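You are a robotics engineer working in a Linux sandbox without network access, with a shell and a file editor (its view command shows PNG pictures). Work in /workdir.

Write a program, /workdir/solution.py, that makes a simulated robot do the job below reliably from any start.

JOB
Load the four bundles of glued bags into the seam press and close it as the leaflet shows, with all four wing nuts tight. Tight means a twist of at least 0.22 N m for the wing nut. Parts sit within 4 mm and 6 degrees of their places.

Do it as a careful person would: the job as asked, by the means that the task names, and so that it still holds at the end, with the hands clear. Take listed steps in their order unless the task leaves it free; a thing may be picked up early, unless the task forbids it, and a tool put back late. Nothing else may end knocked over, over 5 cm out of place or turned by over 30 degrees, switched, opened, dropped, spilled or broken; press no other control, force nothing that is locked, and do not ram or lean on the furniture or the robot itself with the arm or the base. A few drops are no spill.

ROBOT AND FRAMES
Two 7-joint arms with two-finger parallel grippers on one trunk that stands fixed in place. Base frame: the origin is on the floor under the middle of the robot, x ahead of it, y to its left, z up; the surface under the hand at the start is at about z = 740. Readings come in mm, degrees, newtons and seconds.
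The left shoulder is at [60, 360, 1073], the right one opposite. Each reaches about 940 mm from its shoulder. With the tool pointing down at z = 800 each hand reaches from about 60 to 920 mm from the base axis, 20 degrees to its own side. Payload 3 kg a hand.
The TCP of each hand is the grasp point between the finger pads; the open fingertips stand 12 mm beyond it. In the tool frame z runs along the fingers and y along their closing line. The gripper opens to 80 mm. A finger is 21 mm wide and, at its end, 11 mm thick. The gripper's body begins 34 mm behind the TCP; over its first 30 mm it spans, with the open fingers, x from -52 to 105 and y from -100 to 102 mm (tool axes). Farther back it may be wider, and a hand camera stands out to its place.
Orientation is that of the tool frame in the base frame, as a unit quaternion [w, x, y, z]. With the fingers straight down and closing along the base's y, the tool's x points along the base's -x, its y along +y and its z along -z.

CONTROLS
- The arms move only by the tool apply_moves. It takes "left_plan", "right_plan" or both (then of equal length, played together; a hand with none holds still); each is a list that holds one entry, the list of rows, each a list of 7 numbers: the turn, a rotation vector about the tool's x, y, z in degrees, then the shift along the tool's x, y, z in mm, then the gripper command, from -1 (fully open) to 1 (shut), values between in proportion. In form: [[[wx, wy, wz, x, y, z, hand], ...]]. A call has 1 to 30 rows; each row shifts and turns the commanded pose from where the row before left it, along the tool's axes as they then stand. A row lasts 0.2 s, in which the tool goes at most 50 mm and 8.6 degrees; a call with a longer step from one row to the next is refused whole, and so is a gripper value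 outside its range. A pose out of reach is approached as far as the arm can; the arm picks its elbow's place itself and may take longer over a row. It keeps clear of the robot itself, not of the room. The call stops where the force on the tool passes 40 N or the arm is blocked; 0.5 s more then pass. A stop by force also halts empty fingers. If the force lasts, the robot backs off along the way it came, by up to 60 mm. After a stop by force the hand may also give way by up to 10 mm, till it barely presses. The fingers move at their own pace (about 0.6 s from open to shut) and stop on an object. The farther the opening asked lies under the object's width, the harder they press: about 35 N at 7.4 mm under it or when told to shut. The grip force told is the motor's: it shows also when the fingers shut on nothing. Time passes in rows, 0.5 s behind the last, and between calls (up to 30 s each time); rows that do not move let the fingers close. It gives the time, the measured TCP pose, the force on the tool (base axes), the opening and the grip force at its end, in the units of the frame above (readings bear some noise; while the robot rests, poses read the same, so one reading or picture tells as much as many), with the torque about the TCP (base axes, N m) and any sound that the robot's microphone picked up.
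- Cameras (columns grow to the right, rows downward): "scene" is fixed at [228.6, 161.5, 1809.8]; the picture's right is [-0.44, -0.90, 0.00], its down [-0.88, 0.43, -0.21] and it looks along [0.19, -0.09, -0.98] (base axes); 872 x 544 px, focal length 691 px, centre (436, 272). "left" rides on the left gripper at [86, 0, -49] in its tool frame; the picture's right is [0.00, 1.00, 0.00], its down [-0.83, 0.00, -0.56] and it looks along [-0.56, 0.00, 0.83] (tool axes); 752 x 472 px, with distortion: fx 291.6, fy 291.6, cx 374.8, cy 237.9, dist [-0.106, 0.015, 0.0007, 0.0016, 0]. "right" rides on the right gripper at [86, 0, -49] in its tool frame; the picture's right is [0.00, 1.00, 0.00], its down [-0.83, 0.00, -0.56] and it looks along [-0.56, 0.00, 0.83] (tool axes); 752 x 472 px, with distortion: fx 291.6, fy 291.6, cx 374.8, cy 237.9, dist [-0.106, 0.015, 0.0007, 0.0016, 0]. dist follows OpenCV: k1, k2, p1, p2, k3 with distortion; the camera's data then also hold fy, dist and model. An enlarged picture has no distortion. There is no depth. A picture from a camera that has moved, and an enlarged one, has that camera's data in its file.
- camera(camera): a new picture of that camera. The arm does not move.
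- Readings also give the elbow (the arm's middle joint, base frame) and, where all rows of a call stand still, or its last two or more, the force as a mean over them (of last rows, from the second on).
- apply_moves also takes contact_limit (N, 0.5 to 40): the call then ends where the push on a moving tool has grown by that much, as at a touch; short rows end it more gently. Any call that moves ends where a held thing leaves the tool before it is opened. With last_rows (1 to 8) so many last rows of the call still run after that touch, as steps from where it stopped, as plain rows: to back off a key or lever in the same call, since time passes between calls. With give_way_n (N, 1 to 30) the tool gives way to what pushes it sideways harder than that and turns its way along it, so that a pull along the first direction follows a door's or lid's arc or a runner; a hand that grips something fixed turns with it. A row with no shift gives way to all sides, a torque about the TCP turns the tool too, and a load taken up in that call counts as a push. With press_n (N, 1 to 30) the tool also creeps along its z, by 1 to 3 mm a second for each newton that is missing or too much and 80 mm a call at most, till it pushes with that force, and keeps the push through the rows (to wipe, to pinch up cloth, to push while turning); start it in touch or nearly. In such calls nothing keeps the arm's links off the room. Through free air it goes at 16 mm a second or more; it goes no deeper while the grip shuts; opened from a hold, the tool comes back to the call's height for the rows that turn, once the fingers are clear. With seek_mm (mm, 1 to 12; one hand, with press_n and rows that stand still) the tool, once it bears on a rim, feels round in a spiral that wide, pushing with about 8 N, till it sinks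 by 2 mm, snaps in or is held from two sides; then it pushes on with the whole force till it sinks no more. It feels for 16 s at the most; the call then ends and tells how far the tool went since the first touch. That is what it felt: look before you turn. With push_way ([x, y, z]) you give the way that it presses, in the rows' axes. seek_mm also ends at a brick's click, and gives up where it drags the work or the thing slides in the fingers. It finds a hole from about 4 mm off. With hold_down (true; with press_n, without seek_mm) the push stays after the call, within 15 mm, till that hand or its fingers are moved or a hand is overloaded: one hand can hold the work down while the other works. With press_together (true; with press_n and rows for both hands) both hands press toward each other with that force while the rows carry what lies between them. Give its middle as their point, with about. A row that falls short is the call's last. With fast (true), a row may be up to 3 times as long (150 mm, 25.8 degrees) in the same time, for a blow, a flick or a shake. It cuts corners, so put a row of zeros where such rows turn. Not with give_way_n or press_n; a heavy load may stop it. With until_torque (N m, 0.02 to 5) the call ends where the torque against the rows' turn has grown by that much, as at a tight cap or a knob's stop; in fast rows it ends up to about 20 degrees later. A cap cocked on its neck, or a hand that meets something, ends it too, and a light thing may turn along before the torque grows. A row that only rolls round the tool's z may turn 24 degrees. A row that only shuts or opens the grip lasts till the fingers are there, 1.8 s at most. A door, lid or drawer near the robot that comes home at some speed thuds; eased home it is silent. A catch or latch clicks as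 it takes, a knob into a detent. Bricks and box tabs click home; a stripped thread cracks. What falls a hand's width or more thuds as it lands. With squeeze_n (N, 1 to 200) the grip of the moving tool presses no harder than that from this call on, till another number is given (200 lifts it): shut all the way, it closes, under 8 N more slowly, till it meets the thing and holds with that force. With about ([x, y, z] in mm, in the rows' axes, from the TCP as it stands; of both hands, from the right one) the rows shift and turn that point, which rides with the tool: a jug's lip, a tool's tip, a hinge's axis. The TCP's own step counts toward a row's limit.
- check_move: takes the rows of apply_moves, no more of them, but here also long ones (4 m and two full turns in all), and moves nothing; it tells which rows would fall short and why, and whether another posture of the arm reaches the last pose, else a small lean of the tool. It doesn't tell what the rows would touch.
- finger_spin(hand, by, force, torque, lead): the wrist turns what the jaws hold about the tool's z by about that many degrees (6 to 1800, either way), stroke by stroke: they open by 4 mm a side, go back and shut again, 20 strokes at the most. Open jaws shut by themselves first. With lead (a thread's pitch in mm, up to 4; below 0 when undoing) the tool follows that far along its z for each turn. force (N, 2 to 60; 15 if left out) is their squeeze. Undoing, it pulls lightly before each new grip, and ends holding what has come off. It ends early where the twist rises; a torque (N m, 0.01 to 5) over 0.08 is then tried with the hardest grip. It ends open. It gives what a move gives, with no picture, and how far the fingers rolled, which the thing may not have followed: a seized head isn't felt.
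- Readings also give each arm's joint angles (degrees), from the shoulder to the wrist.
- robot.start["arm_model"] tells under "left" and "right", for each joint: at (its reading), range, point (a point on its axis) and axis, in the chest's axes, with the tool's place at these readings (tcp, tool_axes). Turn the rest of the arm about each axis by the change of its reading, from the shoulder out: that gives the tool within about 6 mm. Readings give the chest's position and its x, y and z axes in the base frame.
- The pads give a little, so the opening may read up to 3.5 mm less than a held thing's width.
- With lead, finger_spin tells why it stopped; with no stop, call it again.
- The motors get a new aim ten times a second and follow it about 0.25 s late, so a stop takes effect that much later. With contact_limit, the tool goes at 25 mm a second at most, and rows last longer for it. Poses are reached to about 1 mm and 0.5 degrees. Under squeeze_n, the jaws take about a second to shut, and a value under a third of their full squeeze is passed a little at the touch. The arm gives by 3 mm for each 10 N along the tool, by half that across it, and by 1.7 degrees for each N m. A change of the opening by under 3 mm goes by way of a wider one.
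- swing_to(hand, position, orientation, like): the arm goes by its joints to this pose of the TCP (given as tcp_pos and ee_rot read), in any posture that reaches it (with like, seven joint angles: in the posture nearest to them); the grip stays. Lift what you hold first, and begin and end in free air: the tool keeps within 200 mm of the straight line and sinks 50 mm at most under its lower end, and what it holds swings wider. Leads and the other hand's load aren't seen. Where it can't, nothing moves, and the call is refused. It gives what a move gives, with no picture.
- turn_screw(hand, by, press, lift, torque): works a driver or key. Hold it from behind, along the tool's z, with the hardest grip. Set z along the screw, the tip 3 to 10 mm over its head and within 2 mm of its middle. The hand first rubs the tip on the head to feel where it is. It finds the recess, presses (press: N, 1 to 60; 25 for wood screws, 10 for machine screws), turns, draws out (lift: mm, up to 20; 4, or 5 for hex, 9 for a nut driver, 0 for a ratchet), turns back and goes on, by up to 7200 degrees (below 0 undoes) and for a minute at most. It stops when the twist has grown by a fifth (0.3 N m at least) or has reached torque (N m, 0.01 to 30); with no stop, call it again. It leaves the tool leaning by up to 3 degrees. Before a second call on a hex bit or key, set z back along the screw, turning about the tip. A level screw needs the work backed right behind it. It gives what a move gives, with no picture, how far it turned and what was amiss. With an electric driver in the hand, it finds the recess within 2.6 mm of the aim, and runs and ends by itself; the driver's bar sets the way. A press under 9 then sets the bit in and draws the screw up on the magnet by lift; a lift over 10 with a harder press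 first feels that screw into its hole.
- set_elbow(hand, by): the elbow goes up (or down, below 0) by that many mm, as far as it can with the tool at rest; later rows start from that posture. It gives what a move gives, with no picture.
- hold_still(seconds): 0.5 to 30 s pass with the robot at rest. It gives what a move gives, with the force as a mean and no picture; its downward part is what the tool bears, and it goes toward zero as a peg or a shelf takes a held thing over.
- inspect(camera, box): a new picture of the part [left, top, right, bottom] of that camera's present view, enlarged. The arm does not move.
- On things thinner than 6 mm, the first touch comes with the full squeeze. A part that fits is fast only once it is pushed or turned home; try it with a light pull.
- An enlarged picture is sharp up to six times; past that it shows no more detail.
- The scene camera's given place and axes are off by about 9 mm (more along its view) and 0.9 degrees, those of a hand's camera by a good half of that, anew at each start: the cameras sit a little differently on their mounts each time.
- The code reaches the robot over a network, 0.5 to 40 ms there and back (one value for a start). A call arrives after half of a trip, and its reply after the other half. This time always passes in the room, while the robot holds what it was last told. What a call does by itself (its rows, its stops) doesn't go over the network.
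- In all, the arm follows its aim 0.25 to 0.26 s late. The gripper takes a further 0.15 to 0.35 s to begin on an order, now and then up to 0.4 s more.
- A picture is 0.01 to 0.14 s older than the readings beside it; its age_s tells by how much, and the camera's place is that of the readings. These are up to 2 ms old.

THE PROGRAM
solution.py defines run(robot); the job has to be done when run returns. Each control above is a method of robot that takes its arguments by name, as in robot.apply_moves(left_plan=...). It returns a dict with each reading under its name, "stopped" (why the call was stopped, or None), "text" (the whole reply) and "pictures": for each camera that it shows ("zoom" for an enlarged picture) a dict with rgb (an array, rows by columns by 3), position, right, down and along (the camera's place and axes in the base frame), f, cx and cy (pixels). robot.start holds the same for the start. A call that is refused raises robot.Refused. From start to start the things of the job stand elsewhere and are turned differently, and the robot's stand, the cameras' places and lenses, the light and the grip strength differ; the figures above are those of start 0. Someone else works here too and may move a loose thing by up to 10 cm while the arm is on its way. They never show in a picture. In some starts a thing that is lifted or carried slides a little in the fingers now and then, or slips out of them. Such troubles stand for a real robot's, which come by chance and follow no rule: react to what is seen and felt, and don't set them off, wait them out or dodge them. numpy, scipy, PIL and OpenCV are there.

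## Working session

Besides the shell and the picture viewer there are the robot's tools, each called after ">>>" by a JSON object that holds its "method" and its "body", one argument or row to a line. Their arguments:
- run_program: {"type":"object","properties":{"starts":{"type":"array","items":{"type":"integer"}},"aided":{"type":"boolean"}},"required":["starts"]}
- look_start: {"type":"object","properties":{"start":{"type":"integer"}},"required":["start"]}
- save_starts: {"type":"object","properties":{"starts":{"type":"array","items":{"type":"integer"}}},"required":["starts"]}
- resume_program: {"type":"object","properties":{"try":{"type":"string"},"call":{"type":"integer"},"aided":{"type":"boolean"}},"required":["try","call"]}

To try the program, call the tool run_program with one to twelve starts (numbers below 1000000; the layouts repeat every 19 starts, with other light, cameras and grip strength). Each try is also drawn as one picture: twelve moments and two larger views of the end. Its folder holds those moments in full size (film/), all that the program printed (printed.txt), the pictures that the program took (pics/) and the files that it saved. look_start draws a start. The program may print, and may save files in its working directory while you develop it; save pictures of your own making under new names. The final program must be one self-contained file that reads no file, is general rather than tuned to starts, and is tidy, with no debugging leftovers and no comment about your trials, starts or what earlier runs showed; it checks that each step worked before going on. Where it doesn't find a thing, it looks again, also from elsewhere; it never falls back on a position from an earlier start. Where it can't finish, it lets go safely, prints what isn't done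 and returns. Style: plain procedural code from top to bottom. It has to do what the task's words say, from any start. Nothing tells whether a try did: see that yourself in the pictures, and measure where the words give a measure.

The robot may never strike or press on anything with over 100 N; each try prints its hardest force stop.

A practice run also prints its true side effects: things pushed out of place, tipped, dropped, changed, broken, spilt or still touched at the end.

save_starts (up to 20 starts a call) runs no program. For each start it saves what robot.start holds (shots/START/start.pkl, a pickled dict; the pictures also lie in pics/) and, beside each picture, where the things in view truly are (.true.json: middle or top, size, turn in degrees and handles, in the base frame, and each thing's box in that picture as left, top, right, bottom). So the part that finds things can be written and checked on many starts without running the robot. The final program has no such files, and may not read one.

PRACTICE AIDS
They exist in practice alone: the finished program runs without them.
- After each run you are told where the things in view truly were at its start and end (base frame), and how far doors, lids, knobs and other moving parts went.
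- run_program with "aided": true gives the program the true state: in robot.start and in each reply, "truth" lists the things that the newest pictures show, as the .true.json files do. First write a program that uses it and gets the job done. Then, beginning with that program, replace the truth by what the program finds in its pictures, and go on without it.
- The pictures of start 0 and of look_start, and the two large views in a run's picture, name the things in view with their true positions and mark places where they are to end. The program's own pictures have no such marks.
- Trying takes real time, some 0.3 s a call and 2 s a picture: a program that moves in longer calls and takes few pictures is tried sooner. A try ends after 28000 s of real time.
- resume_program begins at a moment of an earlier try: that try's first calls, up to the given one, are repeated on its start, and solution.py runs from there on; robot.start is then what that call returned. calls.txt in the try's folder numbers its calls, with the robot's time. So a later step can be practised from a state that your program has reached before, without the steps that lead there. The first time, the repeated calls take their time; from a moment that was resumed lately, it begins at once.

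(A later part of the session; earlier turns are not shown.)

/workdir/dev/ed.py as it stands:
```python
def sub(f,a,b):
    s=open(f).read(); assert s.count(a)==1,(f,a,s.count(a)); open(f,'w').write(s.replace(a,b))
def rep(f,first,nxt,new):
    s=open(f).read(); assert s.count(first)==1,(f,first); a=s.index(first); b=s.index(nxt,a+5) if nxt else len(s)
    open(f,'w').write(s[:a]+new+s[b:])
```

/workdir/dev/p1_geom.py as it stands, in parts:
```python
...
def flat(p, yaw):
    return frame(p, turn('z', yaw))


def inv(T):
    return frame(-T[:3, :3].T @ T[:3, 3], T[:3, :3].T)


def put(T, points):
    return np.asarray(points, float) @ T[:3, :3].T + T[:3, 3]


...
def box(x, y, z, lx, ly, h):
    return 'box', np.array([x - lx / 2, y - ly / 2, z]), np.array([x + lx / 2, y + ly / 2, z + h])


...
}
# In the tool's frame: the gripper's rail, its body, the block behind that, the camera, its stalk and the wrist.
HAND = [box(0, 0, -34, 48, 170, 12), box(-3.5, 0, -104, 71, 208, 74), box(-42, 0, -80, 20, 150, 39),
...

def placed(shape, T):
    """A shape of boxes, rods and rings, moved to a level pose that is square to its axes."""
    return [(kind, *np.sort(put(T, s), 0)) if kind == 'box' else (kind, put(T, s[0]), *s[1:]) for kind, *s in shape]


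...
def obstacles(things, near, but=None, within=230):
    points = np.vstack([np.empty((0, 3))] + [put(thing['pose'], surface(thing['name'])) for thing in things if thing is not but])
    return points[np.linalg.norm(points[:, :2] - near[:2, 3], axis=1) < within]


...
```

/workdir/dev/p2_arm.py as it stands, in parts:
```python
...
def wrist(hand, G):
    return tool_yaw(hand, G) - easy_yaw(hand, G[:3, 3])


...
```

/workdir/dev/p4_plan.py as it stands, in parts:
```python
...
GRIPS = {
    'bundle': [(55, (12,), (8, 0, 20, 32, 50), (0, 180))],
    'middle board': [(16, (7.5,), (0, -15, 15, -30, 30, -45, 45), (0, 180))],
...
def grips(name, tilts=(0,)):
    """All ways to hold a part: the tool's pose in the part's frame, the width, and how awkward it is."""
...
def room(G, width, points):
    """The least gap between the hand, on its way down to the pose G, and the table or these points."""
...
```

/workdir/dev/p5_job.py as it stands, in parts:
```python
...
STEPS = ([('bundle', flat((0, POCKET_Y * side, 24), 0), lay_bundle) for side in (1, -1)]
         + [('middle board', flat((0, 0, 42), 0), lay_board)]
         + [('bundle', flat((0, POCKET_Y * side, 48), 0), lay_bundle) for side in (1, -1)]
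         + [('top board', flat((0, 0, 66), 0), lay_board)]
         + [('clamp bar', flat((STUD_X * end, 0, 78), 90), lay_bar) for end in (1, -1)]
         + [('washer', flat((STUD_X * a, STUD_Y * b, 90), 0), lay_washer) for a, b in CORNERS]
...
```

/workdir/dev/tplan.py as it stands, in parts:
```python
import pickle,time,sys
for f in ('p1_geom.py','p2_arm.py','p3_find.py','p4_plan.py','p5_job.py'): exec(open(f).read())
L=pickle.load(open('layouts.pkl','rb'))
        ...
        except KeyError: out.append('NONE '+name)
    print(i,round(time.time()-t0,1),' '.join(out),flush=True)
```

```bash
cd /workdir/dev; export OMP_NUM_THREADS=1; python - <<'E'
from ed import *
rep('p1_geom.py',"# In the tool's frame","def placed",'''# In the tool's frame: the gripper's rail, its rounded body in five steps, the camera, its stalk and the wrist.
HAND = [box(0, 0, -34, 48, 170, 12), box(0, 0, -104, 62, 208, 73), box(0, 0, -104, 78, 166, 69),
        box(0, 0, -104, 92, 158, 63), box(0, 0, -104, 104, 150, 55), box(0, 0, -104, 82, 188, 56),
        box(88, 0, -81, 38, 26, 36), box(55, 0, -95, 50, 10, 27), box(0, 0, -260, 170, 170, 156)]


''')
E
python tplan.py; grep -h "spot leaflet" ../runs/0{2,3}*/printed.txt | cut -c1-100 | awk '$5>"[0.7"' | tail -30
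```

```text
0 8.3 [shift washer [289.0, -89.0] -> [540.0, -40.0] l c0.0 g10.0 t0] [shift wing nut [269.0, 88.0] -> [480.0, 260.0] l c1.8 g10.0 t0] NONE bundle NONE bundle NONE clamp bar
1 24.3 [shift clamp bar [521.0, 96.0] -> [320.0, -40.0] r c4.8 g5.2 t12] [shift bundle [495.0, -222.0] -> [500.0, -220.0] l c0.0 g10.0 t0] [shift bundle [500.0, -220.0] -> [500.0, -220.0] r c0.0 g10.0 t0] [shift bundle [500.0, -220.0] -> [500.0, -220.0] r c0.0 g10.0 t0] [shift bundle [500.0, -220.0] -> [500.0, -220.0] r c0.0 g10.0 t0] [shift bundle [500.0, -220.0] -> [500.0, -220.0] r c0.0 g10.0 t0] [shift bundle [500.0, -220.0] -> [500.0, -220.0] r c0.0 g10.0 t0] [shift bundle [500.0, -220.0] -> [500.0, -220.0] r c0.0 g10.0 t0] [shift bundle [500.0, -220.0] -> [500.0, -220.0] r c0.0 g10.0 t0] [shift bundle [500.0, -220.0] -> [500.0, -220.0] r c0.0 g10.0 t0] [shift bundle [500.0, -220.0] -> [500.0, -220.0] r c0.0 g10.0 t0] [shift bundle [500.0, -220.0] -> [500.0, -220.0] r c0.0 g10.0 t0] [shift bundle [500.0, -220.0] -> [500.0, -220.0] r c0.0 g10.0 t0] [shift bundle [500.0, -220.0] -> [500.0, -220.0] r c0.0 g10.0 t0] [shift bundle [500.0, -220.0] -> [500.0, -220.0] r c0.0 g10.0 t0] [shift bundle [500.0, -220.0] -> [500.0, -220.0] r c0.0 g10.0 t0] [shift bundle [500.0, -220.0] -> [500.0, -220.0] r c0.0 g10.0 t0] [shift bundle [500.0, -220.0] -> [500.0, -220.0] r c0.0 g10.0 t0] [shift bundle [500.0, -220.0] -> [500.0, -220.0] r c0.0 g10.0 t0] [shift bundle [500.0, -220.0] -> [500.0, -220.0] r c0.0 g10.0 t0] [shift bundle [500.0, -220.0] -> [500.0, -220.0] r c0.0 g10.0 t0] [shift bundle [500.0, -220.0] -> [500.0, -220.0] r c0.0 g10.0 t0] [shift bundle [500.0, -220.0] -> [500.0, -220.0] r c0.0 g10.0 t0] [shift bundle [500.0, -220.0] -> [500.0, -220.0] r c0.0 g10.0 t0] [shift bundle [500.0, -220.0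] -> [500.0, -220.0] r c0.0 g10.0 t0]
2 16.8 [shift clamp bar [452.0, 39.0] -> [500.0, -100.0] l c3.2 g6.6 t12] [shift washer [216.0, 158.0] -> [520.0, 160.0] r c3.6 g7.0 t12] [shift washer [317.0, -127.0] -> [480.0, -40.0] l c4.2 g7.0 t24] [shift washer [377.0, -116.0] -> [520.0, -160.0] l c3.6 g6.2 t12] [shift bundle [482.0, -237.0] -> [480.0, -280.0] r c0.1 g10.0 t0] [shift bundle [360.0, -235.0] -> [380.0, -240.0] l c1.5 g6.8 t0] [shift bundle [380.0, -240.0] -> [380.0, -240.0] l c0.0 g10.0 t0] [shift bundle [380.0, -240.0] -> [380.0, -240.0] l c0.0 g10.0 t0] [shift bundle [380.0, -240.0] -> [380.0, -240.0] l c0.0 g10.0 t0] [shift bundle [380.0, -240.0] -> [380.0, -240.0] l c0.0 g10.0 t0] [shift bundle [380.0, -240.0] -> [380.0, -240.0] l c0.0 g10.0 t0] [shift bundle [380.0, -240.0] -> [380.0, -240.0] l c0.0 g10.0 t0] [shift bundle [380.0, -240.0] -> [380.0, -240.0] l c0.0 g10.0 t0] [shift bundle [380.0, -240.0] -> [380.0, -240.0] l c0.0 g10.0 t0] [shift bundle [380.0, -240.0] -> [380.0, -240.0] l c0.0 g10.0 t0] [shift bundle [380.0, -240.0] -> [380.0, -240.0] l c0.0 g10.0 t0] [shift bundle [380.0, -240.0] -> [380.0, -240.0] l c0.0 g10.0 t0] [shift bundle [380.0, -240.0] -> [380.0, -240.0] l c0.0 g10.0 t0] [shift bundle [380.0, -240.0] -> [380.0, -240.0] l c0.0 g10.0 t0] [shift bundle [380.0, -240.0] -> [380.0, -240.0] l c0.0 g10.0 t0] [shift bundle [380.0, -240.0] -> [380.0, -240.0] l c0.0 g10.0 t0] [shift bundle [380.0, -240.0] -> [380.0, -240.0] l c0.0 g10.0 t0] [shift bundle [380.0, -240.0] -> [380.0, -240.0] l c0.0 g10.0 t0] [shift bundle [380.0, -240.0] -> [380.0, -240.0] l c0.0 g10.0 t0] [shift bundle [380.0, -240.0] -> [380.0, -240.0] l c0.0 g10.0 t0] [shift bundle [380.0, -240.0] -> [380.0, -240.0] l c0.0 g10.0 t0] [shift bundle [380.0, -240.0] -> [380.0, -240.0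] l c0.0 g10.0 t0] [shift bundle [380.0, -240.0] -> [380.0, -240.0] l c0.0 g10.0 t0]
3 17.8 [shift clamp bar [562.0, -18.0] -> [580.0, -20.0] l c0.0 g10.0 t0] [shift washer [266.0, -42.0] -> [380.0, -220.0] r c2.9 g5.7 t0] [shift bundle [502.0, -273.0] -> [520.0, -280.0] r c0.0 g10.0 t0] [shift bundle [409.0, -350.0] -> [420.0, -360.0] r c0.1 g10.0 t0] [shift bundle [420.0, -360.0] -> [420.0, -360.0] r c0.0 g10.0 t0] [shift bundle [420.0, -360.0] -> [420.0, -360.0] r c0.0 g10.0 t0] [shift bundle [420.0, -360.0] -> [420.0, -360.0] r c0.0 g10.0 t0] [shift bundle [420.0, -360.0] -> [420.0, -360.0] r c0.0 g10.0 t0] [shift bundle [420.0, -360.0] -> [420.0, -360.0] r c0.0 g10.0 t0] [shift bundle [420.0, -360.0] -> [420.0, -360.0] r c0.0 g10.0 t0] [shift bundle [420.0, -360.0] -> [420.0, -360.0] r c0.0 g10.0 t0] [shift bundle [420.0, -360.0] -> [420.0, -360.0] r c0.0 g10.0 t0] [shift bundle [420.0, -360.0] -> [420.0, -360.0] r c0.0 g10.0 t0] [shift bundle [420.0, -360.0] -> [420.0, -360.0] r c0.0 g10.0 t0] [shift bundle [420.0, -360.0] -> [420.0, -360.0] r c0.0 g10.0 t0] [shift bundle [420.0, -360.0] -> [420.0, -360.0] r c0.0 g10.0 t0] [shift bundle [420.0, -360.0] -> [420.0, -360.0] r c0.0 g10.0 t0] [shift bundle [420.0, -360.0] -> [420.0, -360.0] r c0.0 g10.0 t0] [shift bundle [420.0, -360.0] -> [420.0, -360.0] r c0.0 g10.0 t0] [shift bundle [420.0, -360.0] -> [420.0, -360.0] r c0.0 g10.0 t0] [shift bundle [420.0, -360.0] -> [420.0, -360.0] r c0.0 g10.0 t0] [shift bundle [420.0, -360.0] -> [420.0, -360.0] r c0.0 g10.0 t0] [shift bundle [420.0, -360.0] -> [420.0, -360.0] r c0.0 g10.0 t0] [shift bundle [420.0, -360.0] -> [420.0, -360.0] r c0.0 g10.0 t0] [shift bundle [420.0, -360.0] -> [420.0, -360.0] r c0.0 g10.0 t0] [shift bundle [420.0, -360.0] -> [420.0, -360.0] r c0.0 g10.0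 t0] NONE clamp bar
4 7.1 [shift clamp bar [522.0, 85.0] -> [520.0, 160.0] r c4.2 g9.5 t12] [shift clamp bar [568.0, -10.0] -> [580.0, -20.0] l c0.0 g10.0 t0] [shift washer [267.0, -28.0] -> [320.0, -220.0] l c3.0 g9.6 t24] [shift wing nut [503.0, -77.0] -> [540.0, -120.0] l c3.1 g10.0 t24] [shift bundle [304.0, -358.0] -> [320.0, -360.0] l c1.2 g10.0 t0] [shift bundle [320.0, -360.0] -> [320.0, -360.0] l c1.3 g10.0 t0] [shift bundle [320.0, -360.0] -> [320.0, -360.0] l c1.3 g10.0 t0] [shift bundle [320.0, -360.0] -> [320.0, -360.0] l c1.3 g10.0 t0] [shift bundle [320.0, -360.0] -> [320.0, -360.0] l c1.3 g10.0 t0] [shift bundle [320.0, -360.0] -> [320.0, -360.0] l c1.3 g10.0 t0] [shift bundle [320.0, -360.0] -> [320.0, -360.0] l c1.3 g10.0 t0] [shift bundle [320.0, -360.0] -> [320.0, -360.0] l c1.3 g10.0 t0] [shift bundle [320.0, -360.0] -> [320.0, -360.0] l c1.3 g10.0 t0] [shift bundle [320.0, -360.0] -> [320.0, -360.0] l c1.3 g10.0 t0] [shift bundle [320.0, -360.0] -> [320.0, -360.0] l c1.3 g10.0 t0] [shift bundle [320.0, -360.0] -> [320.0, -360.0] l c1.3 g10.0 t0] [shift bundle [320.0, -360.0] -> [320.0, -360.0] l c1.3 g10.0 t0] [shift bundle [320.0, -360.0] -> [320.0, -360.0] l c1.3 g10.0 t0] [shift bundle [320.0, -360.0] -> [320.0, -360.0] l c1.3 g10.0 t0] [shift bundle [320.0, -360.0] -> [320.0, -360.0] l c1.3 g10.0 t0] [shift bundle [320.0, -360.0] -> [320.0, -360.0] l c1.3 g10.0 t0] [shift bundle [320.0, -360.0] -> [320.0, -360.0] l c1.3 g10.0 t0] [shift bundle [320.0, -360.0] -> [320.0, -360.0] l c1.3 g10.0 t0] [shift bundle [320.0, -360.0] -> [320.0, -360.0] l c1.3 g10.0 t0] [shift bundle [320.0, -360.0] -> [320.0, -360.0] l c1.3 g10.0 t0] [shift bundle [320.0, -360.0] -> [320.0, -360.0] l c1.3 g10.0 t0] [shift bundle [320.0, -360.0] -> [320.0, -360.0] l c1.3 g10.0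 t0] [shift bundle [320.0, -360.0] -> [320.0, -360.0] l c1.3 g10.0 t0] [shift wing nut [540.0, -120.0] -> [560.0, -120.0] r c3.3 g10.0 t12]
5 17.0 [shift washer [217.0, 17.0] -> [320.0, -180.0] l c1.6 g9.1 t12] [shift bundle [529.0, -281.0] -> [600.0, -220.0] r c1.8 g6.6 t0] [shift bundle [454.0, -281.0] -> [460.0, -280.0] r c0.0 g10.0 t0] [shift bundle [363.0, -311.0] -> [380.0, -360.0] l c0.6 g9.5 t0] [shift bundle [380.0, -360.0] -> [380.0, -360.0] r c1.2 g10.0 t0] [shift bundle [380.0, -360.0] -> [380.0, -360.0] r c1.2 g10.0 t0] [shift bundle [380.0, -360.0] -> [380.0, -360.0] r c1.2 g10.0 t0] [shift bundle [380.0, -360.0] -> [380.0, -360.0] r c1.2 g10.0 t0] [shift bundle [380.0, -360.0] -> [380.0, -360.0] r c1.2 g10.0 t0] [shift bundle [380.0, -360.0] -> [380.0, -360.0] r c1.2 g10.0 t0] [shift bundle [380.0, -360.0] -> [380.0, -360.0] r c1.2 g10.0 t0] [shift bundle [380.0, -360.0] -> [380.0, -360.0] r c1.2 g10.0 t0] [shift bundle [380.0, -360.0] -> [380.0, -360.0] r c1.2 g10.0 t0] [shift bundle [380.0, -360.0] -> [380.0, -360.0] r c1.2 g10.0 t0] [shift bundle [380.0, -360.0] -> [380.0, -360.0] r c1.2 g10.0 t0] [shift bundle [380.0, -360.0] -> [380.0, -360.0] r c1.2 g10.0 t0] [shift bundle [380.0, -360.0] -> [380.0, -360.0] r c1.2 g10.0 t0] [shift bundle [380.0, -360.0] -> [380.0, -360.0] r c1.2 g10.0 t0] [shift bundle [380.0, -360.0] -> [380.0, -360.0] r c1.2 g10.0 t0] [shift bundle [380.0, -360.0] -> [380.0, -360.0] r c1.2 g10.0 t0] [shift bundle [380.0, -360.0] -> [380.0, -360.0] r c1.2 g10.0 t0] [shift bundle [380.0, -360.0] -> [380.0, -360.0] r c1.2 g10.0 t0] [shift bundle [380.0, -360.0] -> [380.0, -360.0] r c1.2 g10.0 t0] [shift bundle [380.0, -360.0] -> [380.0, -360.0] r c1.2 g10.0 t0] [shift bundle [380.0, -360.0] -> [380.0, -360.0] r c1.2 g10.0 t0] clamp bar:l11
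6 9.7 [shift bundle [312.0, -284.0] -> [340.0, -280.0] l c0.0 g10.0 t0] [shift bundle [340.0, -280.0] -> [340.0, -280.0] l c0.0 g10.0 t0] [shift bundle [340.0, -280.0] -> [340.0, -280.0] l c0.0 g10.0 t0] [shift bundle [340.0, -280.0] -> [340.0, -280.0] l c0.0 g10.0 t0] [shift bundle [340.0, -280.0] -> [340.0, -280.0] l c0.0 g10.0 t0] [shift bundle [340.0, -280.0] -> [340.0, -280.0] l c0.0 g10.0 t0] [shift bundle [340.0, -280.0] -> [340.0, -280.0] l c0.0 g10.0 t0] [shift bundle [340.0, -280.0] -> [340.0, -280.0] l c0.0 g10.0 t0] [shift bundle [340.0, -280.0] -> [340.0, -280.0] l c0.0 g10.0 t0] [shift bundle [340.0, -280.0] -> [340.0, -280.0] l c0.0 g10.0 t0] [shift bundle [340.0, -280.0] -> [340.0, -280.0] l c0.0 g10.0 t0] [shift bundle [340.0, -280.0] -> [340.0, -280.0] l c0.0 g10.0 t0] [shift bundle [340.0, -280.0] -> [340.0, -280.0] l c0.0 g10.0 t0] [shift bundle [340.0, -280.0] -> [340.0, -280.0] l c0.0 g10.0 t0] [shift bundle [340.0, -280.0] -> [340.0, -280.0] l c0.0 g10.0 t0] [shift bundle [340.0, -280.0] -> [340.0, -280.0] l c0.0 g10.0 t0] [shift bundle [340.0, -280.0] -> [340.0, -280.0] l c0.0 g10.0 t0] [shift bundle [340.0, -280.0] -> [340.0, -280.0] l c0.0 g10.0 t0] [shift bundle [340.0, -280.0] -> [340.0, -280.0] l c0.0 g10.0 t0] [shift bundle [340.0, -280.0] -> [340.0, -280.0] l c0.0 g10.0 t0] [shift bundle [340.0, -280.0] -> [340.0, -280.0] l c0.0 g10.0 t0] [shift bundle [340.0, -280.0] -> [340.0, -280.0] l c0.0 g10.0 t0] [shift bundle [340.0, -280.0] -> [340.0, -280.0] l c0.0 g10.0 t0] [shift bundle [340.0, -280.0] -> [340.0, -280.0] l c0.0 g10.0 t0] NONE clamp bar NONE clamp bar
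7 15.1 [shift clamp bar [514.0, -67.0] -> [640.0, 60.0] l c0.0 g10.0 t0] [shift washer [263.0, -91.0] -> [320.0, 140.0] r c4.8 g7.2 t24] [shift bundle [403.0, -298.0] -> [400.0, -300.0] r c0.2 g10.0 t0] [shift bundle [400.0, -300.0] -> [400.0, -300.0] r c0.3 g10.0 t0] [shift bundle [400.0, -300.0] -> [400.0, -300.0] r c0.3 g10.0 t0] [shift bundle [400.0, -300.0] -> [400.0, -300.0] r c0.3 g10.0 t0] [shift bundle [400.0, -300.0] -> [400.0, -300.0] r c0.3 g10.0 t0] [shift bundle [400.0, -300.0] -> [400.0, -300.0] r c0.3 g10.0 t0] [shift bundle [400.0, -300.0] -> [400.0, -300.0] r c0.3 g10.0 t0] [shift bundle [400.0, -300.0] -> [400.0, -300.0] r c0.3 g10.0 t0] [shift bundle [400.0, -300.0] -> [400.0, -300.0] r c0.3 g10.0 t0] [shift bundle [400.0, -300.0] -> [400.0, -300.0] r c0.3 g10.0 t0] [shift bundle [400.0, -300.0] -> [400.0, -300.0] r c0.3 g10.0 t0] [shift bundle [400.0, -300.0] -> [400.0, -300.0] r c0.3 g10.0 t0] [shift bundle [400.0, -300.0] -> [400.0, -300.0] r c0.3 g10.0 t0] [shift bundle [400.0, -300.0] -> [400.0, -300.0] r c0.3 g10.0 t0] [shift bundle [400.0, -300.0] -> [400.0, -300.0] r c0.3 g10.0 t0] [shift bundle [400.0, -300.0] -> [400.0, -300.0] r c0.3 g10.0 t0] [shift bundle [400.0, -300.0] -> [400.0, -300.0] r c0.3 g10.0 t0] [shift bundle [400.0, -300.0] -> [400.0, -300.0] r c0.3 g10.0 t0] [shift bundle [400.0, -300.0] -> [400.0, -300.0] r c0.3 g10.0 t0] [shift bundle [400.0, -300.0] -> [400.0, -300.0] r c0.3 g10.0 t0] [shift bundle [400.0, -300.0] -> [400.0, -300.0] r c0.3 g10.0 t0] [shift bundle [400.0, -300.0] -> [400.0, -300.0] r c0.3 g10.0 t0] [shift bundle [400.0, -300.0] -> [400.0, -300.0] r c0.3 g10.0 t0] [shift bundle [400.0, -300.0] -> [400.0, -300.0] r c0.3 g10.0 t0]
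8 6.6 [shift clamp bar [513.0, -10.0] -> [580.0, 0.0] l c9.8 g3.5 t0] [shift clamp bar [278.0, -67.0] -> [620.0, -180.0] r c9.8 g3.5 t0] [shift washer [276.0, 98.0] -> [540.0, 120.0] r c3.6 g7.9 t24] [shift bundle [316.0, -251.0] -> [320.0, -260.0] l c0.0 g10.0 t0] [shift bundle [320.0, -260.0] -> [320.0, -260.0] l c0.0 g10.0 t0] [shift bundle [320.0, -260.0] -> [320.0, -260.0] l c0.0 g10.0 t0] [shift bundle [320.0, -260.0] -> [320.0, -260.0] l c0.0 g10.0 t0] [shift bundle [320.0, -260.0] -> [320.0, -260.0] l c0.0 g10.0 t0] [shift bundle [320.0, -260.0] -> [320.0, -260.0] l c0.0 g10.0 t0] [shift bundle [320.0, -260.0] -> [320.0, -260.0] l c0.0 g10.0 t0] [shift bundle [320.0, -260.0] -> [320.0, -260.0] l c0.0 g10.0 t0] [shift bundle [320.0, -260.0] -> [320.0, -260.0] l c0.0 g10.0 t0] [shift bundle [320.0, -260.0] -> [320.0, -260.0] l c0.0 g10.0 t0] [shift bundle [320.0, -260.0] -> [320.0, -260.0] l c0.0 g10.0 t0] [shift bundle [320.0, -260.0] -> [320.0, -260.0] l c0.0 g10.0 t0] [shift bundle [320.0, -260.0] -> [320.0, -260.0] l c0.0 g10.0 t0] [shift bundle [320.0, -260.0] -> [320.0, -260.0] l c0.0 g10.0 t0] [shift bundle [320.0, -260.0] -> [320.0, -260.0] l c0.0 g10.0 t0] [shift bundle [320.0, -260.0] -> [320.0, -260.0] l c0.0 g10.0 t0] [shift bundle [320.0, -260.0] -> [320.0, -260.0] l c0.0 g10.0 t0] [shift bundle [320.0, -260.0] -> [320.0, -260.0] l c0.0 g10.0 t0] [shift bundle [320.0, -260.0] -> [320.0, -260.0] l c0.0 g10.0 t0] [shift bundle [320.0, -260.0] -> [320.0, -260.0] l c0.0 g10.0 t0] [shift bundle [320.0, -260.0] -> [320.0, -260.0] l c0.0 g10.0 t0] [shift bundle [320.0, -260.0] -> [320.0, -260.0] l c0.0 g10.0 t0] [shift bundle [320.0, -260.0] -> [320.0, -260.0] l c0.0 g10.0 t0] [shift bundle [320.0, -260.0] -> [320.0, -260.0] l c0.0 g10.0 t0]
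9 5.0 [shift clamp bar [515.0, -57.0] -> [660.0, -120.0] r c0.6 g10.0 t0] [shift bundle [307.0, -375.0] -> [680.0, 120.0] l c1.5 g10.0 t0] [shift bundle [680.0, 120.0] -> [680.0, 120.0] l c0.3 g10.0 t0] [shift bundle [680.0, 120.0] -> [680.0, 120.0] l c0.3 g10.0 t0] [shift bundle [680.0, 120.0] -> [680.0, 120.0] l c0.3 g10.0 t0] [shift bundle [680.0, 120.0] -> [680.0, 120.0] l c0.3 g10.0 t0] [shift bundle [680.0, 120.0] -> [680.0, 120.0] l c0.3 g10.0 t0] [shift bundle [680.0, 120.0] -> [680.0, 120.0] l c0.3 g10.0 t0] [shift bundle [680.0, 120.0] -> [680.0, 120.0] l c0.3 g10.0 t0] [shift bundle [680.0, 120.0] -> [680.0, 120.0] l c0.3 g10.0 t0] [shift bundle [680.0, 120.0] -> [680.0, 120.0] l c0.3 g10.0 t0] [shift bundle [680.0, 120.0] -> [680.0, 120.0] l c0.3 g10.0 t0] [shift bundle [680.0, 120.0] -> [680.0, 120.0] l c0.3 g10.0 t0] [shift bundle [680.0, 120.0] -> [680.0, 120.0] l c0.3 g10.0 t0] [shift bundle [680.0, 120.0] -> [680.0, 120.0] l c0.3 g10.0 t0] [shift bundle [680.0, 120.0] -> [680.0, 120.0] l c0.3 g10.0 t0] [shift bundle [680.0, 120.0] -> [680.0, 120.0] l c0.3 g10.0 t0] [shift bundle [680.0, 120.0] -> [680.0, 120.0] l c0.3 g10.0 t0] [shift bundle [680.0, 120.0] -> [680.0, 120.0] l c0.3 g10.0 t0] [shift bundle [680.0, 120.0] -> [680.0, 120.0] l c0.3 g10.0 t0] [shift bundle [680.0, 120.0] -> [680.0, 120.0] l c0.3 g10.0 t0] [shift bundle [680.0, 120.0] -> [680.0, 120.0] l c0.3 g10.0 t0] [shift bundle [680.0, 120.0] -> [680.0, 120.0] l c0.3 g10.0 t0] [shift bundle [680.0, 120.0] -> [680.0, 120.0] l c0.3 g10.0 t0] [shift bundle [680.0, 120.0] -> [680.0, 120.0] l c0.3 g10.0 t0]
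< truncated lines 11-12 >
...0, -140.0] r c0.0 g10.0 t0] [shift bundle [380.0, -140.0] -> [380.0, -140.0] r c0.0 g10.0 t0] [shift bundle [380.0, -140.0] -> [380.0, -140.0] r c0.0 g10.0 t0] [shift bundle [380.0, -140.0] -> [380.0, -140.0] r c0.0 g10.0 t0] [shift bundle [380.0, -140.0] -> [380.0, -140.0] r c0.0 g10.0 t0] [shift bundle [380.0, -140.0] -> [380.0, -140.0] r c0.0 g10.0 t0] [shift bundle [380.0, -140.0] -> [380.0, -140.0] r c0.0 g10.0 t0] [shift bundle [380.0, -140.0] -> [380.0, -140.0] r c0.0 g10.0 t0] [shift bundle [380.0, -140.0] -> [380.0, -140.0] r c0.0 g10.0 t0] [shift bundle [380.0, -140.0] -> [380.0, -140.0] r c0.0 g10.0 t0] [shift bundle [380.0, -140.0] -> [380.0, -140.0] r c0.0 g10.0 t0] [shift bundle [380.0, -140.0] -> [380.0, -140.0] r c0.0 g10.0 t0] [shift bundle [380.0, -140.0] -> [380.0, -140.0] r c0.0 g10.0 t0] [shift bundle [380.0, -140.0] -> [380.0, -140.0] r c0.0 g10.0 t0] [shift bundle [380.0, -140.0] -> [380.0, -140.0] r c0.0 g10.0 t0] [shift bundle [380.0, -140.0] -> [380.0, -140.0] r c0.0 g10.0 t0] [shift bundle [380.0, -140.0] -> [380.0, -140.0] r c0.0 g10.0 t0]
12 14.1 [shift clamp bar [622.0, 134.0] -> [640.0, 140.0] l c0.4 g8.4 t0] [shift washer [335.0, 95.0] -> [540.0, 220.0] r c3.0 g10.0 t24] [shift bundle [352.0, -196.0] -> [380.0, -200.0] l c0.0 g10.0 t0] [shift bundle [380.0, -200.0] -> [380.0, -200.0] l c0.0 g10.0 t0] [shift bundle [380.0, -200.0] -> [380.0, -200.0] l c0.0 g10.0 t0] [shift bundle [380.0, -200.0] -> [380.0, -200.0] l c0.0 g10.0 t0] [shift bundle [380.0, -200.0] -> [380.0, -200.0] l c0.0 g10.0 t0] [shift bundle [380.0, -200.0] -> [380.0, -200.0] l c0.0 g10.0 t0] [shift bundle [380.0, -200.0] -> [380.0, -200.0] l c0.0 g10.0 t0] [shift bundle [380.0, -200.0] -> [380.0, -200.0] l c0.0 g10.0 t0] [shift bundle [380.0,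 -200.0] -> [380.0, -200.0] l c0.0 g10.0 t0] [shift bundle [380.0, -200.0] -> [380.0, -200.0] l c0.0 g10.0 t0] [shift bundle [380.0, -200.0] -> [380.0, -200.0] l c0.0 g10.0 t0] [shift bundle [380.0, -200.0] -> [380.0, -200.0] l c0.0 g10.0 t0] [shift bundle [380.0, -200.0] -> [380.0, -200.0] l c0.0 g10.0 t0] [shift bundle [380.0, -200.0] -> [380.0, -200.0] l c0.0 g10.0 t0] [shift bundle [380.0, -200.0] -> [380.0, -200.0] l c0.0 g10.0 t0] [shift bundle [380.0, -200.0] -> [380.0, -200.0] l c0.0 g10.0 t0] [shift bundle [380.0, -200.0] -> [380.0, -200.0] l c0.0 g10.0 t0] [shift bundle [380.0, -200.0] -> [380.0, -200.0] l c0.0 g10.0 t0] [shift bundle [380.0, -200.0] -> [380.0, -200.0] l c0.0 g10.0 t0] [shift bundle [380.0, -200.0] -> [380.0, -200.0] l c0.0 g10.0 t0] [shift bundle [380.0, -200.0] -> [380.0, -200.0] l c0.0 g10.0 t0] [shift bundle [380.0, -200.0] -> [380.0, -200.0] l c0.0 g10.0 t0] [shift bundle [380.0, -200.0] -> [380.0, -200.0] l c0.0 g10.0 t0] [shift bundle [380.0, -200.0] -> [380.0, -200.0] l c0.0 g10.0 t0] NONE clamp bar
13 6.1 [shift clamp bar [477.0, 15.0] -> [620.0, -60.0] r c8.3 g5.7 t24] [shift washer [326.0, 127.0] -> [320.0, 140.0] l c0.0 g10.0 t0] [shift bundle [321.0, -297.0] -> [340.0, -300.0] l c0.0 g10.0 t0] [shift bundle [340.0, -300.0] -> [340.0, -300.0] l c0.0 g10.0 t0] [shift bundle [340.0, -300.0] -> [340.0, -300.0] l c0.0 g10.0 t0] [shift bundle [340.0, -300.0] -> [340.0, -300.0] l c0.0 g10.0 t0] [shift bundle [340.0, -300.0] -> [340.0, -300.0] l c0.0 g10.0 t0] [shift bundle [340.0, -300.0] -> [340.0, -300.0] l c0.0 g10.0 t0] [shift bundle [340.0, -300.0] -> [340.0, -300.0] l c0.0 g10.0 t0] [shift bundle [340.0, -300.0] -> [340.0, -300.0] l c0.0 g10.0 t0] [shift bundle [340.0, -300.0] -> [340.0, -300.0] l c0.0 g10.0 t0] [shift bundle [340.0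, -300.0] -> [340.0, -300.0] l c0.0 g10.0 t0] [shift bundle [340.0, -300.0] -> [340.0, -300.0] l c0.0 g10.0 t0] [shift bundle [340.0, -300.0] -> [340.0, -300.0] l c0.0 g10.0 t0] [shift bundle [340.0, -300.0] -> [340.0, -300.0] l c0.0 g10.0 t0] [shift bundle [340.0, -300.0] -> [340.0, -300.0] l c0.0 g10.0 t0] [shift bundle [340.0, -300.0] -> [340.0, -300.0] l c0.0 g10.0 t0] [shift bundle [340.0, -300.0] -> [340.0, -300.0] l c0.0 g10.0 t0] [shift bundle [340.0, -300.0] -> [340.0, -300.0] l c0.0 g10.0 t0] [shift bundle [340.0, -300.0] -> [340.0, -300.0] l c0.0 g10.0 t0] [shift bundle [340.0, -300.0] -> [340.0, -300.0] l c0.0 g10.0 t0] [shift bundle [340.0, -300.0] -> [340.0, -300.0] l c0.0 g10.0 t0] [shift bundle [340.0, -300.0] -> [340.0, -300.0] l c0.0 g10.0 t0] [shift bundle [340.0, -300.0] -> [340.0, -300.0] l c0.0 g10.0 t0] [shift bundle [340.0, -300.0] -> [340.0, -300.0] l c0.0 g10.0 t0] [shift bundle [340.0, -300.0] -> [340.0, -300.0] l c0.0 g10.0 t0]
14 10.4 [shift clamp bar [514.0, 17.0] -> [640.0, -120.0] r c1.7 g8.1 t0] [shift washer [270.0, 107.0] -> [500.0, 240.0] r c3.8 g7.5 t24] [shift washer [453.0, -129.0] -> [460.0, -140.0] r c0.0 g10.0 t0] [shift bundle [397.0, -254.0] -> [460.0, -220.0] l c0.0 g10.0 t0] [shift bundle [313.0, -238.0] -> [340.0, -300.0] l c0.0 g10.0 t0] [shift bundle [340.0, -300.0] -> [340.0, -300.0] l c0.1 g10.0 t0] [shift bundle [340.0, -300.0] -> [340.0, -300.0] l c0.1 g10.0 t0] [shift bundle [340.0, -300.0] -> [340.0, -300.0] l c0.1 g10.0 t0] [shift bundle [340.0, -300.0] -> [340.0, -300.0] l c0.1 g10.0 t0] [shift bundle [340.0, -300.0] -> [340.0, -300.0] l c0.1 g10.0 t0] [shift bundle [340.0, -300.0] -> [340.0, -300.0] l c0.1 g10.0 t0] [shift bundle [340.0, -300.0] -> [340.0, -300.0] l c0.1 g10.0 t0] [shift bundle [340.0, -300.0] ->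 [340.0, -300.0] l c0.1 g10.0 t0] [shift bundle [340.0, -300.0] -> [340.0, -300.0] l c0.1 g10.0 t0] [shift bundle [340.0, -300.0] -> [340.0, -300.0] l c0.1 g10.0 t0] [shift bundle [340.0, -300.0] -> [340.0, -300.0] l c0.1 g10.0 t0] [shift bundle [340.0, -300.0] -> [340.0, -300.0] l c0.1 g10.0 t0] [shift bundle [340.0, -300.0] -> [340.0, -300.0] l c0.1 g10.0 t0] [shift bundle [340.0, -300.0] -> [340.0, -300.0] l c0.1 g10.0 t0] [shift bundle [340.0, -300.0] -> [340.0, -300.0] l c0.1 g10.0 t0] [shift bundle [340.0, -300.0] -> [340.0, -300.0] l c0.1 g10.0 t0] [shift bundle [340.0, -300.0] -> [340.0, -300.0] l c0.1 g10.0 t0] [shift bundle [340.0, -300.0] -> [340.0, -300.0] l c0.1 g10.0 t0] [shift bundle [340.0, -300.0] -> [340.0, -300.0] l c0.1 g10.0 t0] [shift bundle [340.0, -300.0] -> [340.0, -300.0] l c0.1 g10.0 t0] [shift bundle [340.0, -300.0] -> [340.0, -300.0] l c0.1 g10.0 t0] [shift bundle [340.0, -300.0] -> [340.0, -300.0] l c0.1 g10.0 t0] washer:r6
15 43.5 [shift clamp bar [520.0, -50.0] -> [520.0, -80.0] l c2.0 g10.0 t12] [shift washer [328.0, -122.0] -> [560.0, -200.0] r c0.0 g10.0 t0] [shift washer [416.0, -124.0] -> [580.0, -120.0] r c0.0 g10.0 t0] [shift bundle [636.0, -310.0] -> [640.0, -280.0] r c0.0 g10.0 t0] [shift bundle [640.0, -280.0] -> [640.0, -280.0] r c0.1 g10.0 t0] [shift bundle [640.0, -280.0] -> [640.0, -280.0] r c0.1 g10.0 t0] [shift bundle [640.0, -280.0] -> [640.0, -280.0] r c0.1 g10.0 t0] [shift bundle [640.0, -280.0] -> [640.0, -280.0] r c0.1 g10.0 t0] [shift bundle [640.0, -280.0] -> [640.0, -280.0] r c0.1 g10.0 t0] [shift bundle [640.0, -280.0] -> [640.0, -280.0] r c0.1 g10.0 t0] [shift bundle [640.0, -280.0] -> [640.0, -280.0] r c0.1 g10.0 t0] [shift bundle [640.0, -280.0] -> [640.0, -280.0] r c0.1 g10.0 t0] [shift bundle [640.0, -280.0] ->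 [640.0, -280.0] r c0.1 g10.0 t0] [shift bundle [640.0, -280.0] -> [640.0, -280.0] r c0.1 g10.0 t0] [shift bundle [640.0, -280.0] -> [640.0, -280.0] r c0.1 g10.0 t0] [shift bundle [640.0, -280.0] -> [640.0, -280.0] r c0.1 g10.0 t0] [shift bundle [640.0, -280.0] -> [640.0, -280.0] r c0.1 g10.0 t0] [shift bundle [640.0, -280.0] -> [640.0, -280.0] r c0.1 g10.0 t0] [shift bundle [640.0, -280.0] -> [640.0, -280.0] r c0.1 g10.0 t0] [shift bundle [640.0, -280.0] -> [640.0, -280.0] r c0.1 g10.0 t0] [shift bundle [640.0, -280.0] -> [640.0, -280.0] r c0.1 g10.0 t0] [shift bundle [640.0, -280.0] -> [640.0, -280.0] r c0.1 g10.0 t0] [shift bundle [640.0, -280.0] -> [640.0, -280.0] r c0.1 g10.0 t0] [shift bundle [640.0, -280.0] -> [640.0, -280.0] r c0.1 g10.0 t0] [shift bundle [640.0, -280.0] -> [640.0, -280.0] r c0.1 g10.0 t0] [shift bundle [640.0, -280.0] -> [640.0, -280.0] r c0.1 g10.0 t0] [shift bundle [640.0, -280.0] -> [640.0, -280.0] r c0.1 g10.0 t0]
16 9.1 [shift clamp bar [493.0, 75.0] -> [640.0, -80.0] l c9.8 g3.5 t0] [shift washer [429.0, -152.0] -> [420.0, -180.0] r c0.5 g8.1 t0] [shift washer [506.0, -88.0] -> [520.0, -80.0] l c0.1 g10.0 t0] [shift bundle [332.0, -309.0] -> [660.0, -240.0] l c4.1 g10.0 t24] [shift bundle [660.0, -240.0] -> [660.0, -240.0] r c0.1 g10.0 t0] [shift bundle [660.0, -240.0] -> [660.0, -240.0] r c0.1 g10.0 t0] [shift bundle [660.0, -240.0] -> [660.0, -240.0] r c0.1 g10.0 t0] [shift bundle [660.0, -240.0] -> [660.0, -240.0] r c0.1 g10.0 t0] [shift bundle [660.0, -240.0] -> [660.0, -240.0] r c0.1 g10.0 t0] [shift bundle [660.0, -240.0] -> [660.0, -240.0] r c0.1 g10.0 t0] [shift bundle [660.0, -240.0] -> [660.0, -240.0] r c0.1 g10.0 t0] [shift bundle [660.0, -240.0] -> [660.0, -240.0] r c0.1 g10.0 t0] [shift bundle [660.0, -240.0] -> [660.0, -240.0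] r c0.1 g10.0 t0] [shift bundle [660.0, -240.0] -> [660.0, -240.0] r c0.1 g10.0 t0] [shift bundle [660.0, -240.0] -> [660.0, -240.0] r c0.1 g10.0 t0] [shift bundle [660.0, -240.0] -> [660.0, -240.0] r c0.1 g10.0 t0] [shift bundle [660.0, -240.0] -> [660.0, -240.0] r c0.1 g10.0 t0] [shift bundle [660.0, -240.0] -> [660.0, -240.0] r c0.1 g10.0 t0] [shift bundle [660.0, -240.0] -> [660.0, -240.0] r c0.1 g10.0 t0] [shift bundle [660.0, -240.0] -> [660.0, -240.0] r c0.1 g10.0 t0] [shift bundle [660.0, -240.0] -> [660.0, -240.0] r c0.1 g10.0 t0] [shift bundle [660.0, -240.0] -> [660.0, -240.0] r c0.1 g10.0 t0] [shift bundle [660.0, -240.0] -> [660.0, -240.0] r c0.1 g10.0 t0] [shift bundle [660.0, -240.0] -> [660.0, -240.0] r c0.1 g10.0 t0] [shift bundle [660.0, -240.0] -> [660.0, -240.0] r c0.1 g10.0 t0] [shift bundle [660.0, -240.0] -> [660.0, -240.0] r c0.1 g10.0 t0] [shift bundle [660.0, -240.0] -> [660.0, -240.0] r c0.1 g10.0 t0]
17 28.6 [shift clamp bar [464.0, -42.0] -> [520.0, -100.0] r c0.2 g9.0 t0] [shift washer [433.0, 115.0] -> [440.0, 120.0] r c0.1 g10.0 t0] [shift bundle [435.0, -248.0] -> [440.0, -240.0] l c0.0 g10.0 t0] [shift bundle [440.0, -240.0] -> [440.0, -240.0] l c0.0 g10.0 t0] [shift bundle [440.0, -240.0] -> [440.0, -240.0] l c0.0 g10.0 t0] [shift bundle [440.0, -240.0] -> [440.0, -240.0] l c0.0 g10.0 t0] [shift bundle [440.0, -240.0] -> [440.0, -240.0] l c0.0 g10.0 t0] [shift bundle [440.0, -240.0] -> [440.0, -240.0] l c0.0 g10.0 t0] [shift bundle [440.0, -240.0] -> [440.0, -240.0] l c0.0 g10.0 t0] [shift bundle [440.0, -240.0] -> [440.0, -240.0] l c0.0 g10.0 t0] [shift bundle [440.0, -240.0] -> [440.0, -240.0] l c0.0 g10.0 t0] [shift bundle [440.0, -240.0] -> [440.0, -240.0] l c0.0 g10.0 t0] [shift bundle [440.0, -240.0] -> [440.0, -240.0] l c0.0 g10.0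 t0] [shift bundle [440.0, -240.0] -> [440.0, -240.0] l c0.0 g10.0 t0] [shift bundle [440.0, -240.0] -> [440.0, -240.0] l c0.0 g10.0 t0] [shift bundle [440.0, -240.0] -> [440.0, -240.0] l c0.0 g10.0 t0] [shift bundle [440.0, -240.0] -> [440.0, -240.0] l c0.0 g10.0 t0] [shift bundle [440.0, -240.0] -> [440.0, -240.0] l c0.0 g10.0 t0] [shift bundle [440.0, -240.0] -> [440.0, -240.0] l c0.0 g10.0 t0] [shift bundle [440.0, -240.0] -> [440.0, -240.0] l c0.0 g10.0 t0] [shift bundle [440.0, -240.0] -> [440.0, -240.0] l c0.0 g10.0 t0] [shift bundle [440.0, -240.0] -> [440.0, -240.0] l c0.0 g10.0 t0] [shift bundle [440.0, -240.0] -> [440.0, -240.0] l c0.0 g10.0 t0] [shift bundle [440.0, -240.0] -> [440.0, -240.0] l c0.0 g10.0 t0] [shift bundle [440.0, -240.0] -> [440.0, -240.0] l c0.0 g10.0 t0] [shift bundle [440.0, -240.0] -> [440.0, -240.0] l c0.0 g10.0 t0] NONE clamp bar
18 11.0 [shift washer [526.0, -145.0] -> [440.0, -200.0] r c1.8 g8.9 t12] [shift wing nut [371.0, 138.0] -> [620.0, -100.0] l c1.4 g10.0 t12] [shift bundle [324.0, -269.0] -> [340.0, -280.0] l c0.0 g10.0 t0] [shift bundle [340.0, -280.0] -> [340.0, -280.0] l c0.0 g10.0 t0] [shift bundle [340.0, -280.0] -> [340.0, -280.0] l c0.0 g10.0 t0] [shift bundle [340.0, -280.0] -> [340.0, -280.0] l c0.0 g10.0 t0] [shift bundle [340.0, -280.0] -> [340.0, -280.0] l c0.0 g10.0 t0] [shift bundle [340.0, -280.0] -> [340.0, -280.0] l c0.0 g10.0 t0] [shift bundle [340.0, -280.0] -> [340.0, -280.0] l c0.0 g10.0 t0] [shift bundle [340.0, -280.0] -> [340.0, -280.0] l c0.0 g10.0 t0] [shift bundle [340.0, -280.0] -> [340.0, -280.0] l c0.0 g10.0 t0] [shift bundle [340.0, -280.0] -> [340.0, -280.0] l c0.0 g10.0 t0] [shift bundle [340.0, -280.0] -> [340.0, -280.0] l c0.0 g10.0 t0] [shift bundle [340.0, -280.0] -> [340.0, -280.0] l c0.0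 g10.0 t0] [shift bundle [340.0, -280.0] -> [340.0, -280.0] l c0.0 g10.0 t0] [shift bundle [340.0, -280.0] -> [340.0, -280.0] l c0.0 g10.0 t0] [shift bundle [340.0, -280.0] -> [340.0, -280.0] l c0.0 g10.0 t0] [shift bundle [340.0, -280.0] -> [340.0, -280.0] l c0.0 g10.0 t0] [shift bundle [340.0, -280.0] -> [340.0, -280.0] l c0.0 g10.0 t0] [shift bundle [340.0, -280.0] -> [340.0, -280.0] l c0.0 g10.0 t0] [shift bundle [340.0, -280.0] -> [340.0, -280.0] l c0.0 g10.0 t0] [shift bundle [340.0, -280.0] -> [340.0, -280.0] l c0.0 g10.0 t0] [shift bundle [340.0, -280.0] -> [340.0, -280.0] l c0.0 g10.0 t0] [shift bundle [340.0, -280.0] -> [340.0, -280.0] l c0.0 g10.0 t0] [shift bundle [340.0, -280.0] -> [340.0, -280.0] l c0.0 g10.0 t0] [shift bundle [340.0, -280.0] -> [340.0, -280.0] l c0.0 g10.0 t0] NONE clamp bar
[48 62s]     spot leaflet [1.0] [768.86  66.1  741.4 ] 60.01
[48 61s]     spot leaflet [1.0] [723.11 -39.05 740.49] 59.82
[48 61s]     spot leaflet [1.0] [726.71 -40.54 740.83] 59.91
[48 63s]     spot leaflet [1.0] [769.74  67.85 742.15] 59.9
[48 63s]     spot leaflet [1.0] [769.32  66.37 741.02] 59.93
[48 62s]     spot leaflet [1.0] [769.49  67.68 742.1 ] 59.98
[48 62s]     spot leaflet [1.0] [767.    69.8  741.75] 59.89
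[48 66s]     spot leaflet [1.0] [697.1  103.7  742.31] 59.96
[49 66s]     spot leaflet [1.0] [701.26  77.81 742.88] 59.91
[49 66s]     spot leaflet [0.85] [ 194.15 -217.5   740.47] 62.1
[47 63s]     spot leaflet [1.0] [716.8  -78.52 740.66] 59.9
[49 67s]     spot leaflet [1.0] [726.09 -41.33 742.25] 59.89
[56 77s]     spot leaflet [1.0] [665.4   37.44 742.1 ] 59.94
[48 67s]     spot leaflet [1.0] [689.48  44.99 742.07] 59.86
```

```bash
cd /workdir/dev; export OMP_NUM_THREADS=1; sed -i "s/' '.join(out),flush/' '.join(out).replace('.0','').replace('shift ','')[:330],flush/" tplan.py; diff <(sed -n '/^HAND/,+3p' ../runs/034_start38/solution.py) <(sed -n '/^HAND/,+3p' p1_geom.py); cat > t11.py <<'E'
for f in ('p1_geom.py','p2_arm.py','p3_find.py','p4_plan.py','p5_job.py'): exec(open(f).read())
B=flat((400,0,740),90)
pts=obstacles([dict(name='bed',pose=B)],B)
for rel,w,a in grips('bundle'):
    G=B@STEPS[0][1]@rel
    x,y,z=put(inv(G),pts).T
    print(rel[:3,3],round(room(G,w+4,pts),1),[round(float((np.maximum.reduce([lo[0]-x,x-hi[0],np.abs(y)-hi[1],z-hi[2]+4])-3).min()),1) for _,lo,hi in HAND])
E
python t11.py
```

```text
1c1,2
< HAND = [box(0, 0, -34, 48, 170, 12), box(-3.5, 0, -104, 71, 208, 74), box(-42, 0, -80, 20, 150, 39),
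---
> HAND = [box(0, 0, -34, 48, 170, 12), box(0, 0, -104, 62, 208, 73), box(0, 0, -104, 78, 166, 69),
>         box(0, 0, -104, 92, 158, 63), box(0, 0, -104, 104, 150, 55), box(0, 0, -104, 82, 188, 56),
3d3
< 
[-8.  0. 24.] -1.4 [38.5, 47.5, 46.1, 39.1, 33.1, 44.1, -1.4, 8.0, 44.0]
[ 8.00000000e+00 -9.79717439e-16  2.40000000e+01] -1.4 [38.5, 47.5, 46.1, 39.1, 33.1, 44.1, -1.4, 8.0, 44.0]
[ 0.  0. 24.] -1.4 [38.5, 47.5, 51.5, 47.1, 41.1, 52.1, -1.4, 13.1, 44.0]
[ 0.  0. 24.] -1.4 [38.5, 47.5, 51.5, 47.1, 41.1, 52.1, -1.4, 13.1, 44.0]
[-20.   0.  24.] -1.4 [38.5, 42.1, 34.1, 27.1, 21.1, 32.1, -1.4, 8.0, 44.0]
[ 2.0000000e+01 -2.4492936e-15  2.4000000e+01] -1.4 [38.5, 42.1, 34.1, 27.1, 21.1, 32.1, -1.4, 8.0, 44.0]
[-32.   0.  24.] -1.4 [37.1, 30.1, 22.1, 15.1, 9.1, 20.1, -1.4, 8.0, 44.0]
[ 3.20000000e+01 -3.91886976e-15  2.40000000e+01] -1.4 [37.1, 30.1, 22.1, 15.1, 9.1, 20.1, -1.4, 8.0, 44.0]
[-50.   0.  24.] -8.9 [19.1, 12.1, 4.1, -2.9, -8.9, 2.1, 12.1, 8.0, 44.0]
[ 5.000000e+01 -6.123234e-15  2.400000e+01] -8.9 [19.1, 12.1, 4.1, -2.9, -8.9, 2.1, 12.1, 8.0, 44.0]
```

```bash
cd /workdir/dev; export OMP_NUM_THREADS=1; python - <<'E'
from ed import *
sub('p4_plan.py',"(8, 0, 20, 32, 50)","(8, 0, -19, 20, -32, 32, 50)")
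E
python tplan.py
```

```text
0 4.3 [washer [289, -89] -> [540, -40] l c0 g10 t0] [wing nut [269, 88] -> [480, 260] l c1.8 g10 t0] [clamp bar [513, 90] -> [560, -160] l c9.8 g3.5 t0]
1 2.5 [clamp bar [521, 96] -> [320, -40] r c4.8 g5.2 t12]
2 5.4 [clamp bar [452, 39] -> [500, -100] l c3.2 g6.6 t12] [washer [216, 158] -> [520, 160] r c3.6 g7 t12] [washer [317, -127] -> [480, -40] l c4.2 g7 t24] [washer [377, -116] -> [520, -160] l c3.6 g6.2 t12]
3 5.6 [clamp bar [562, -18] -> [580, -20] l c0 g10 t0] [washer [266, -42] -> [380, -220] r c2.9 g5.7 t0] [clamp bar [500, 36] -> [420, -320] r c10.7 g3.5 t0]
4 5.4 [clamp bar [522, 85] -> [520, 160] r c4.2 g9.5 t12] [clamp bar [568, -10] -> [580, -20] l c0 g10 t0] [washer [267, -28] -> [320, -220] l c3 g9.6 t24] [wing nut [503, -77] -> [540, -120] l c3.1 g10 t24] [wing nut [540, -120] -> [560, -120] r c3.3 g10 t12]
5 6.2 [washer [217, 17] -> [320, -180] l c1.6 g9.1 t12] [clamp bar [495, 62] -> [600, -180] l c1.5 g10 t0]
6 5.1 [clamp bar [514, -31] -> [420, -220] r c1.7 g7.3 t0] [clamp bar [563, -58] -> [560, -40] r c4.1 g10 t12]
7 4.1 [clamp bar [514, -67] -> [640, 60] l c0 g10 t0] [washer [263, -91] -> [320, 140] r c4.8 g7.2 t24]
8 5.9 [clamp bar [513, -10] -> [580, 0] l c9.8 g3.5 t0] [clamp bar [278, -67] -> [620, -180] r c9.8 g3.5 t0] [washer [276, 98] -> [540, 120] r c3.6 g7.9 t24]
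9 2.5 [clamp bar [515, -57] -> [660, -120] r c0.6 g10 t0]
10 5.6 [clamp bar [523, 0] -> [680, -40] l c0.2 g9 t0] [clamp bar [569, -36] -> [680, -120] r c0.3 g10 t0] [washer [271, 118] -> [540, 120] l c1.3 g10 t0] washer:l6
11 3.0 [clamp bar [551, 127] -> [660, -80] r c0 g10 t0] [washer [538, 276] -> [580, 220] l c0.5 g9 t0]
12 7.3 [clamp bar [622, 134] -> [640, 140] l c0.4 g8.4 t0] [washer [335, 95] -> [540, 220] r c3 g10 t24] [clamp bar [567, 94] -> [380, -200] l c2.7 g9.4 t0]
13 4.4 [clamp bar [477, 15] -> [620, -60] r c8.3 g5.7 t24] [washer [326, 127] -> [320, 140] l c0 g10 t0]
14 5.2 [clamp bar [514, 17] -> [640, -120] r c1.7 g8.1 t0] [washer [270, 107] -> [500, 240] r c3.8 g7.5 t24] [washer [453, -129] -> [460, -140] r c0 g10 t0] washer:r6
15 5.4 [clamp bar [520, -50] -> [520, -80] l c2 g10 t12] [washer [328, -122] -> [560, -200] r c0 g10 t0] [washer [416, -124] -> [580, -120] r c0 g10 t0]
16 4.9 [clamp bar [493, 75] -> [640, -80] l c9.8 g3.5 t0] [washer [429, -152] -> [420, -180] r c0.5 g8.1 t0] [washer [506, -88] -> [520, -80] l c0.1 g10 t0]
17 5.2 [clamp bar [464, -42] -> [520, -100] r c0.2 g9 t0] [washer [433, 115] -> [440, 120] r c0.1 g10 t0] [clamp bar [411, -25] -> [440, -160] l c11 g3.5 t0]
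18 6.1 [washer [526, -145] -> [440, -200] r c1.8 g8.9 t12] [wing nut [371, 138] -> [620, -100] l c1.4 g10 t12] [clamp bar [517, -6] -> [420, -320] r c0 g10 t0]
```

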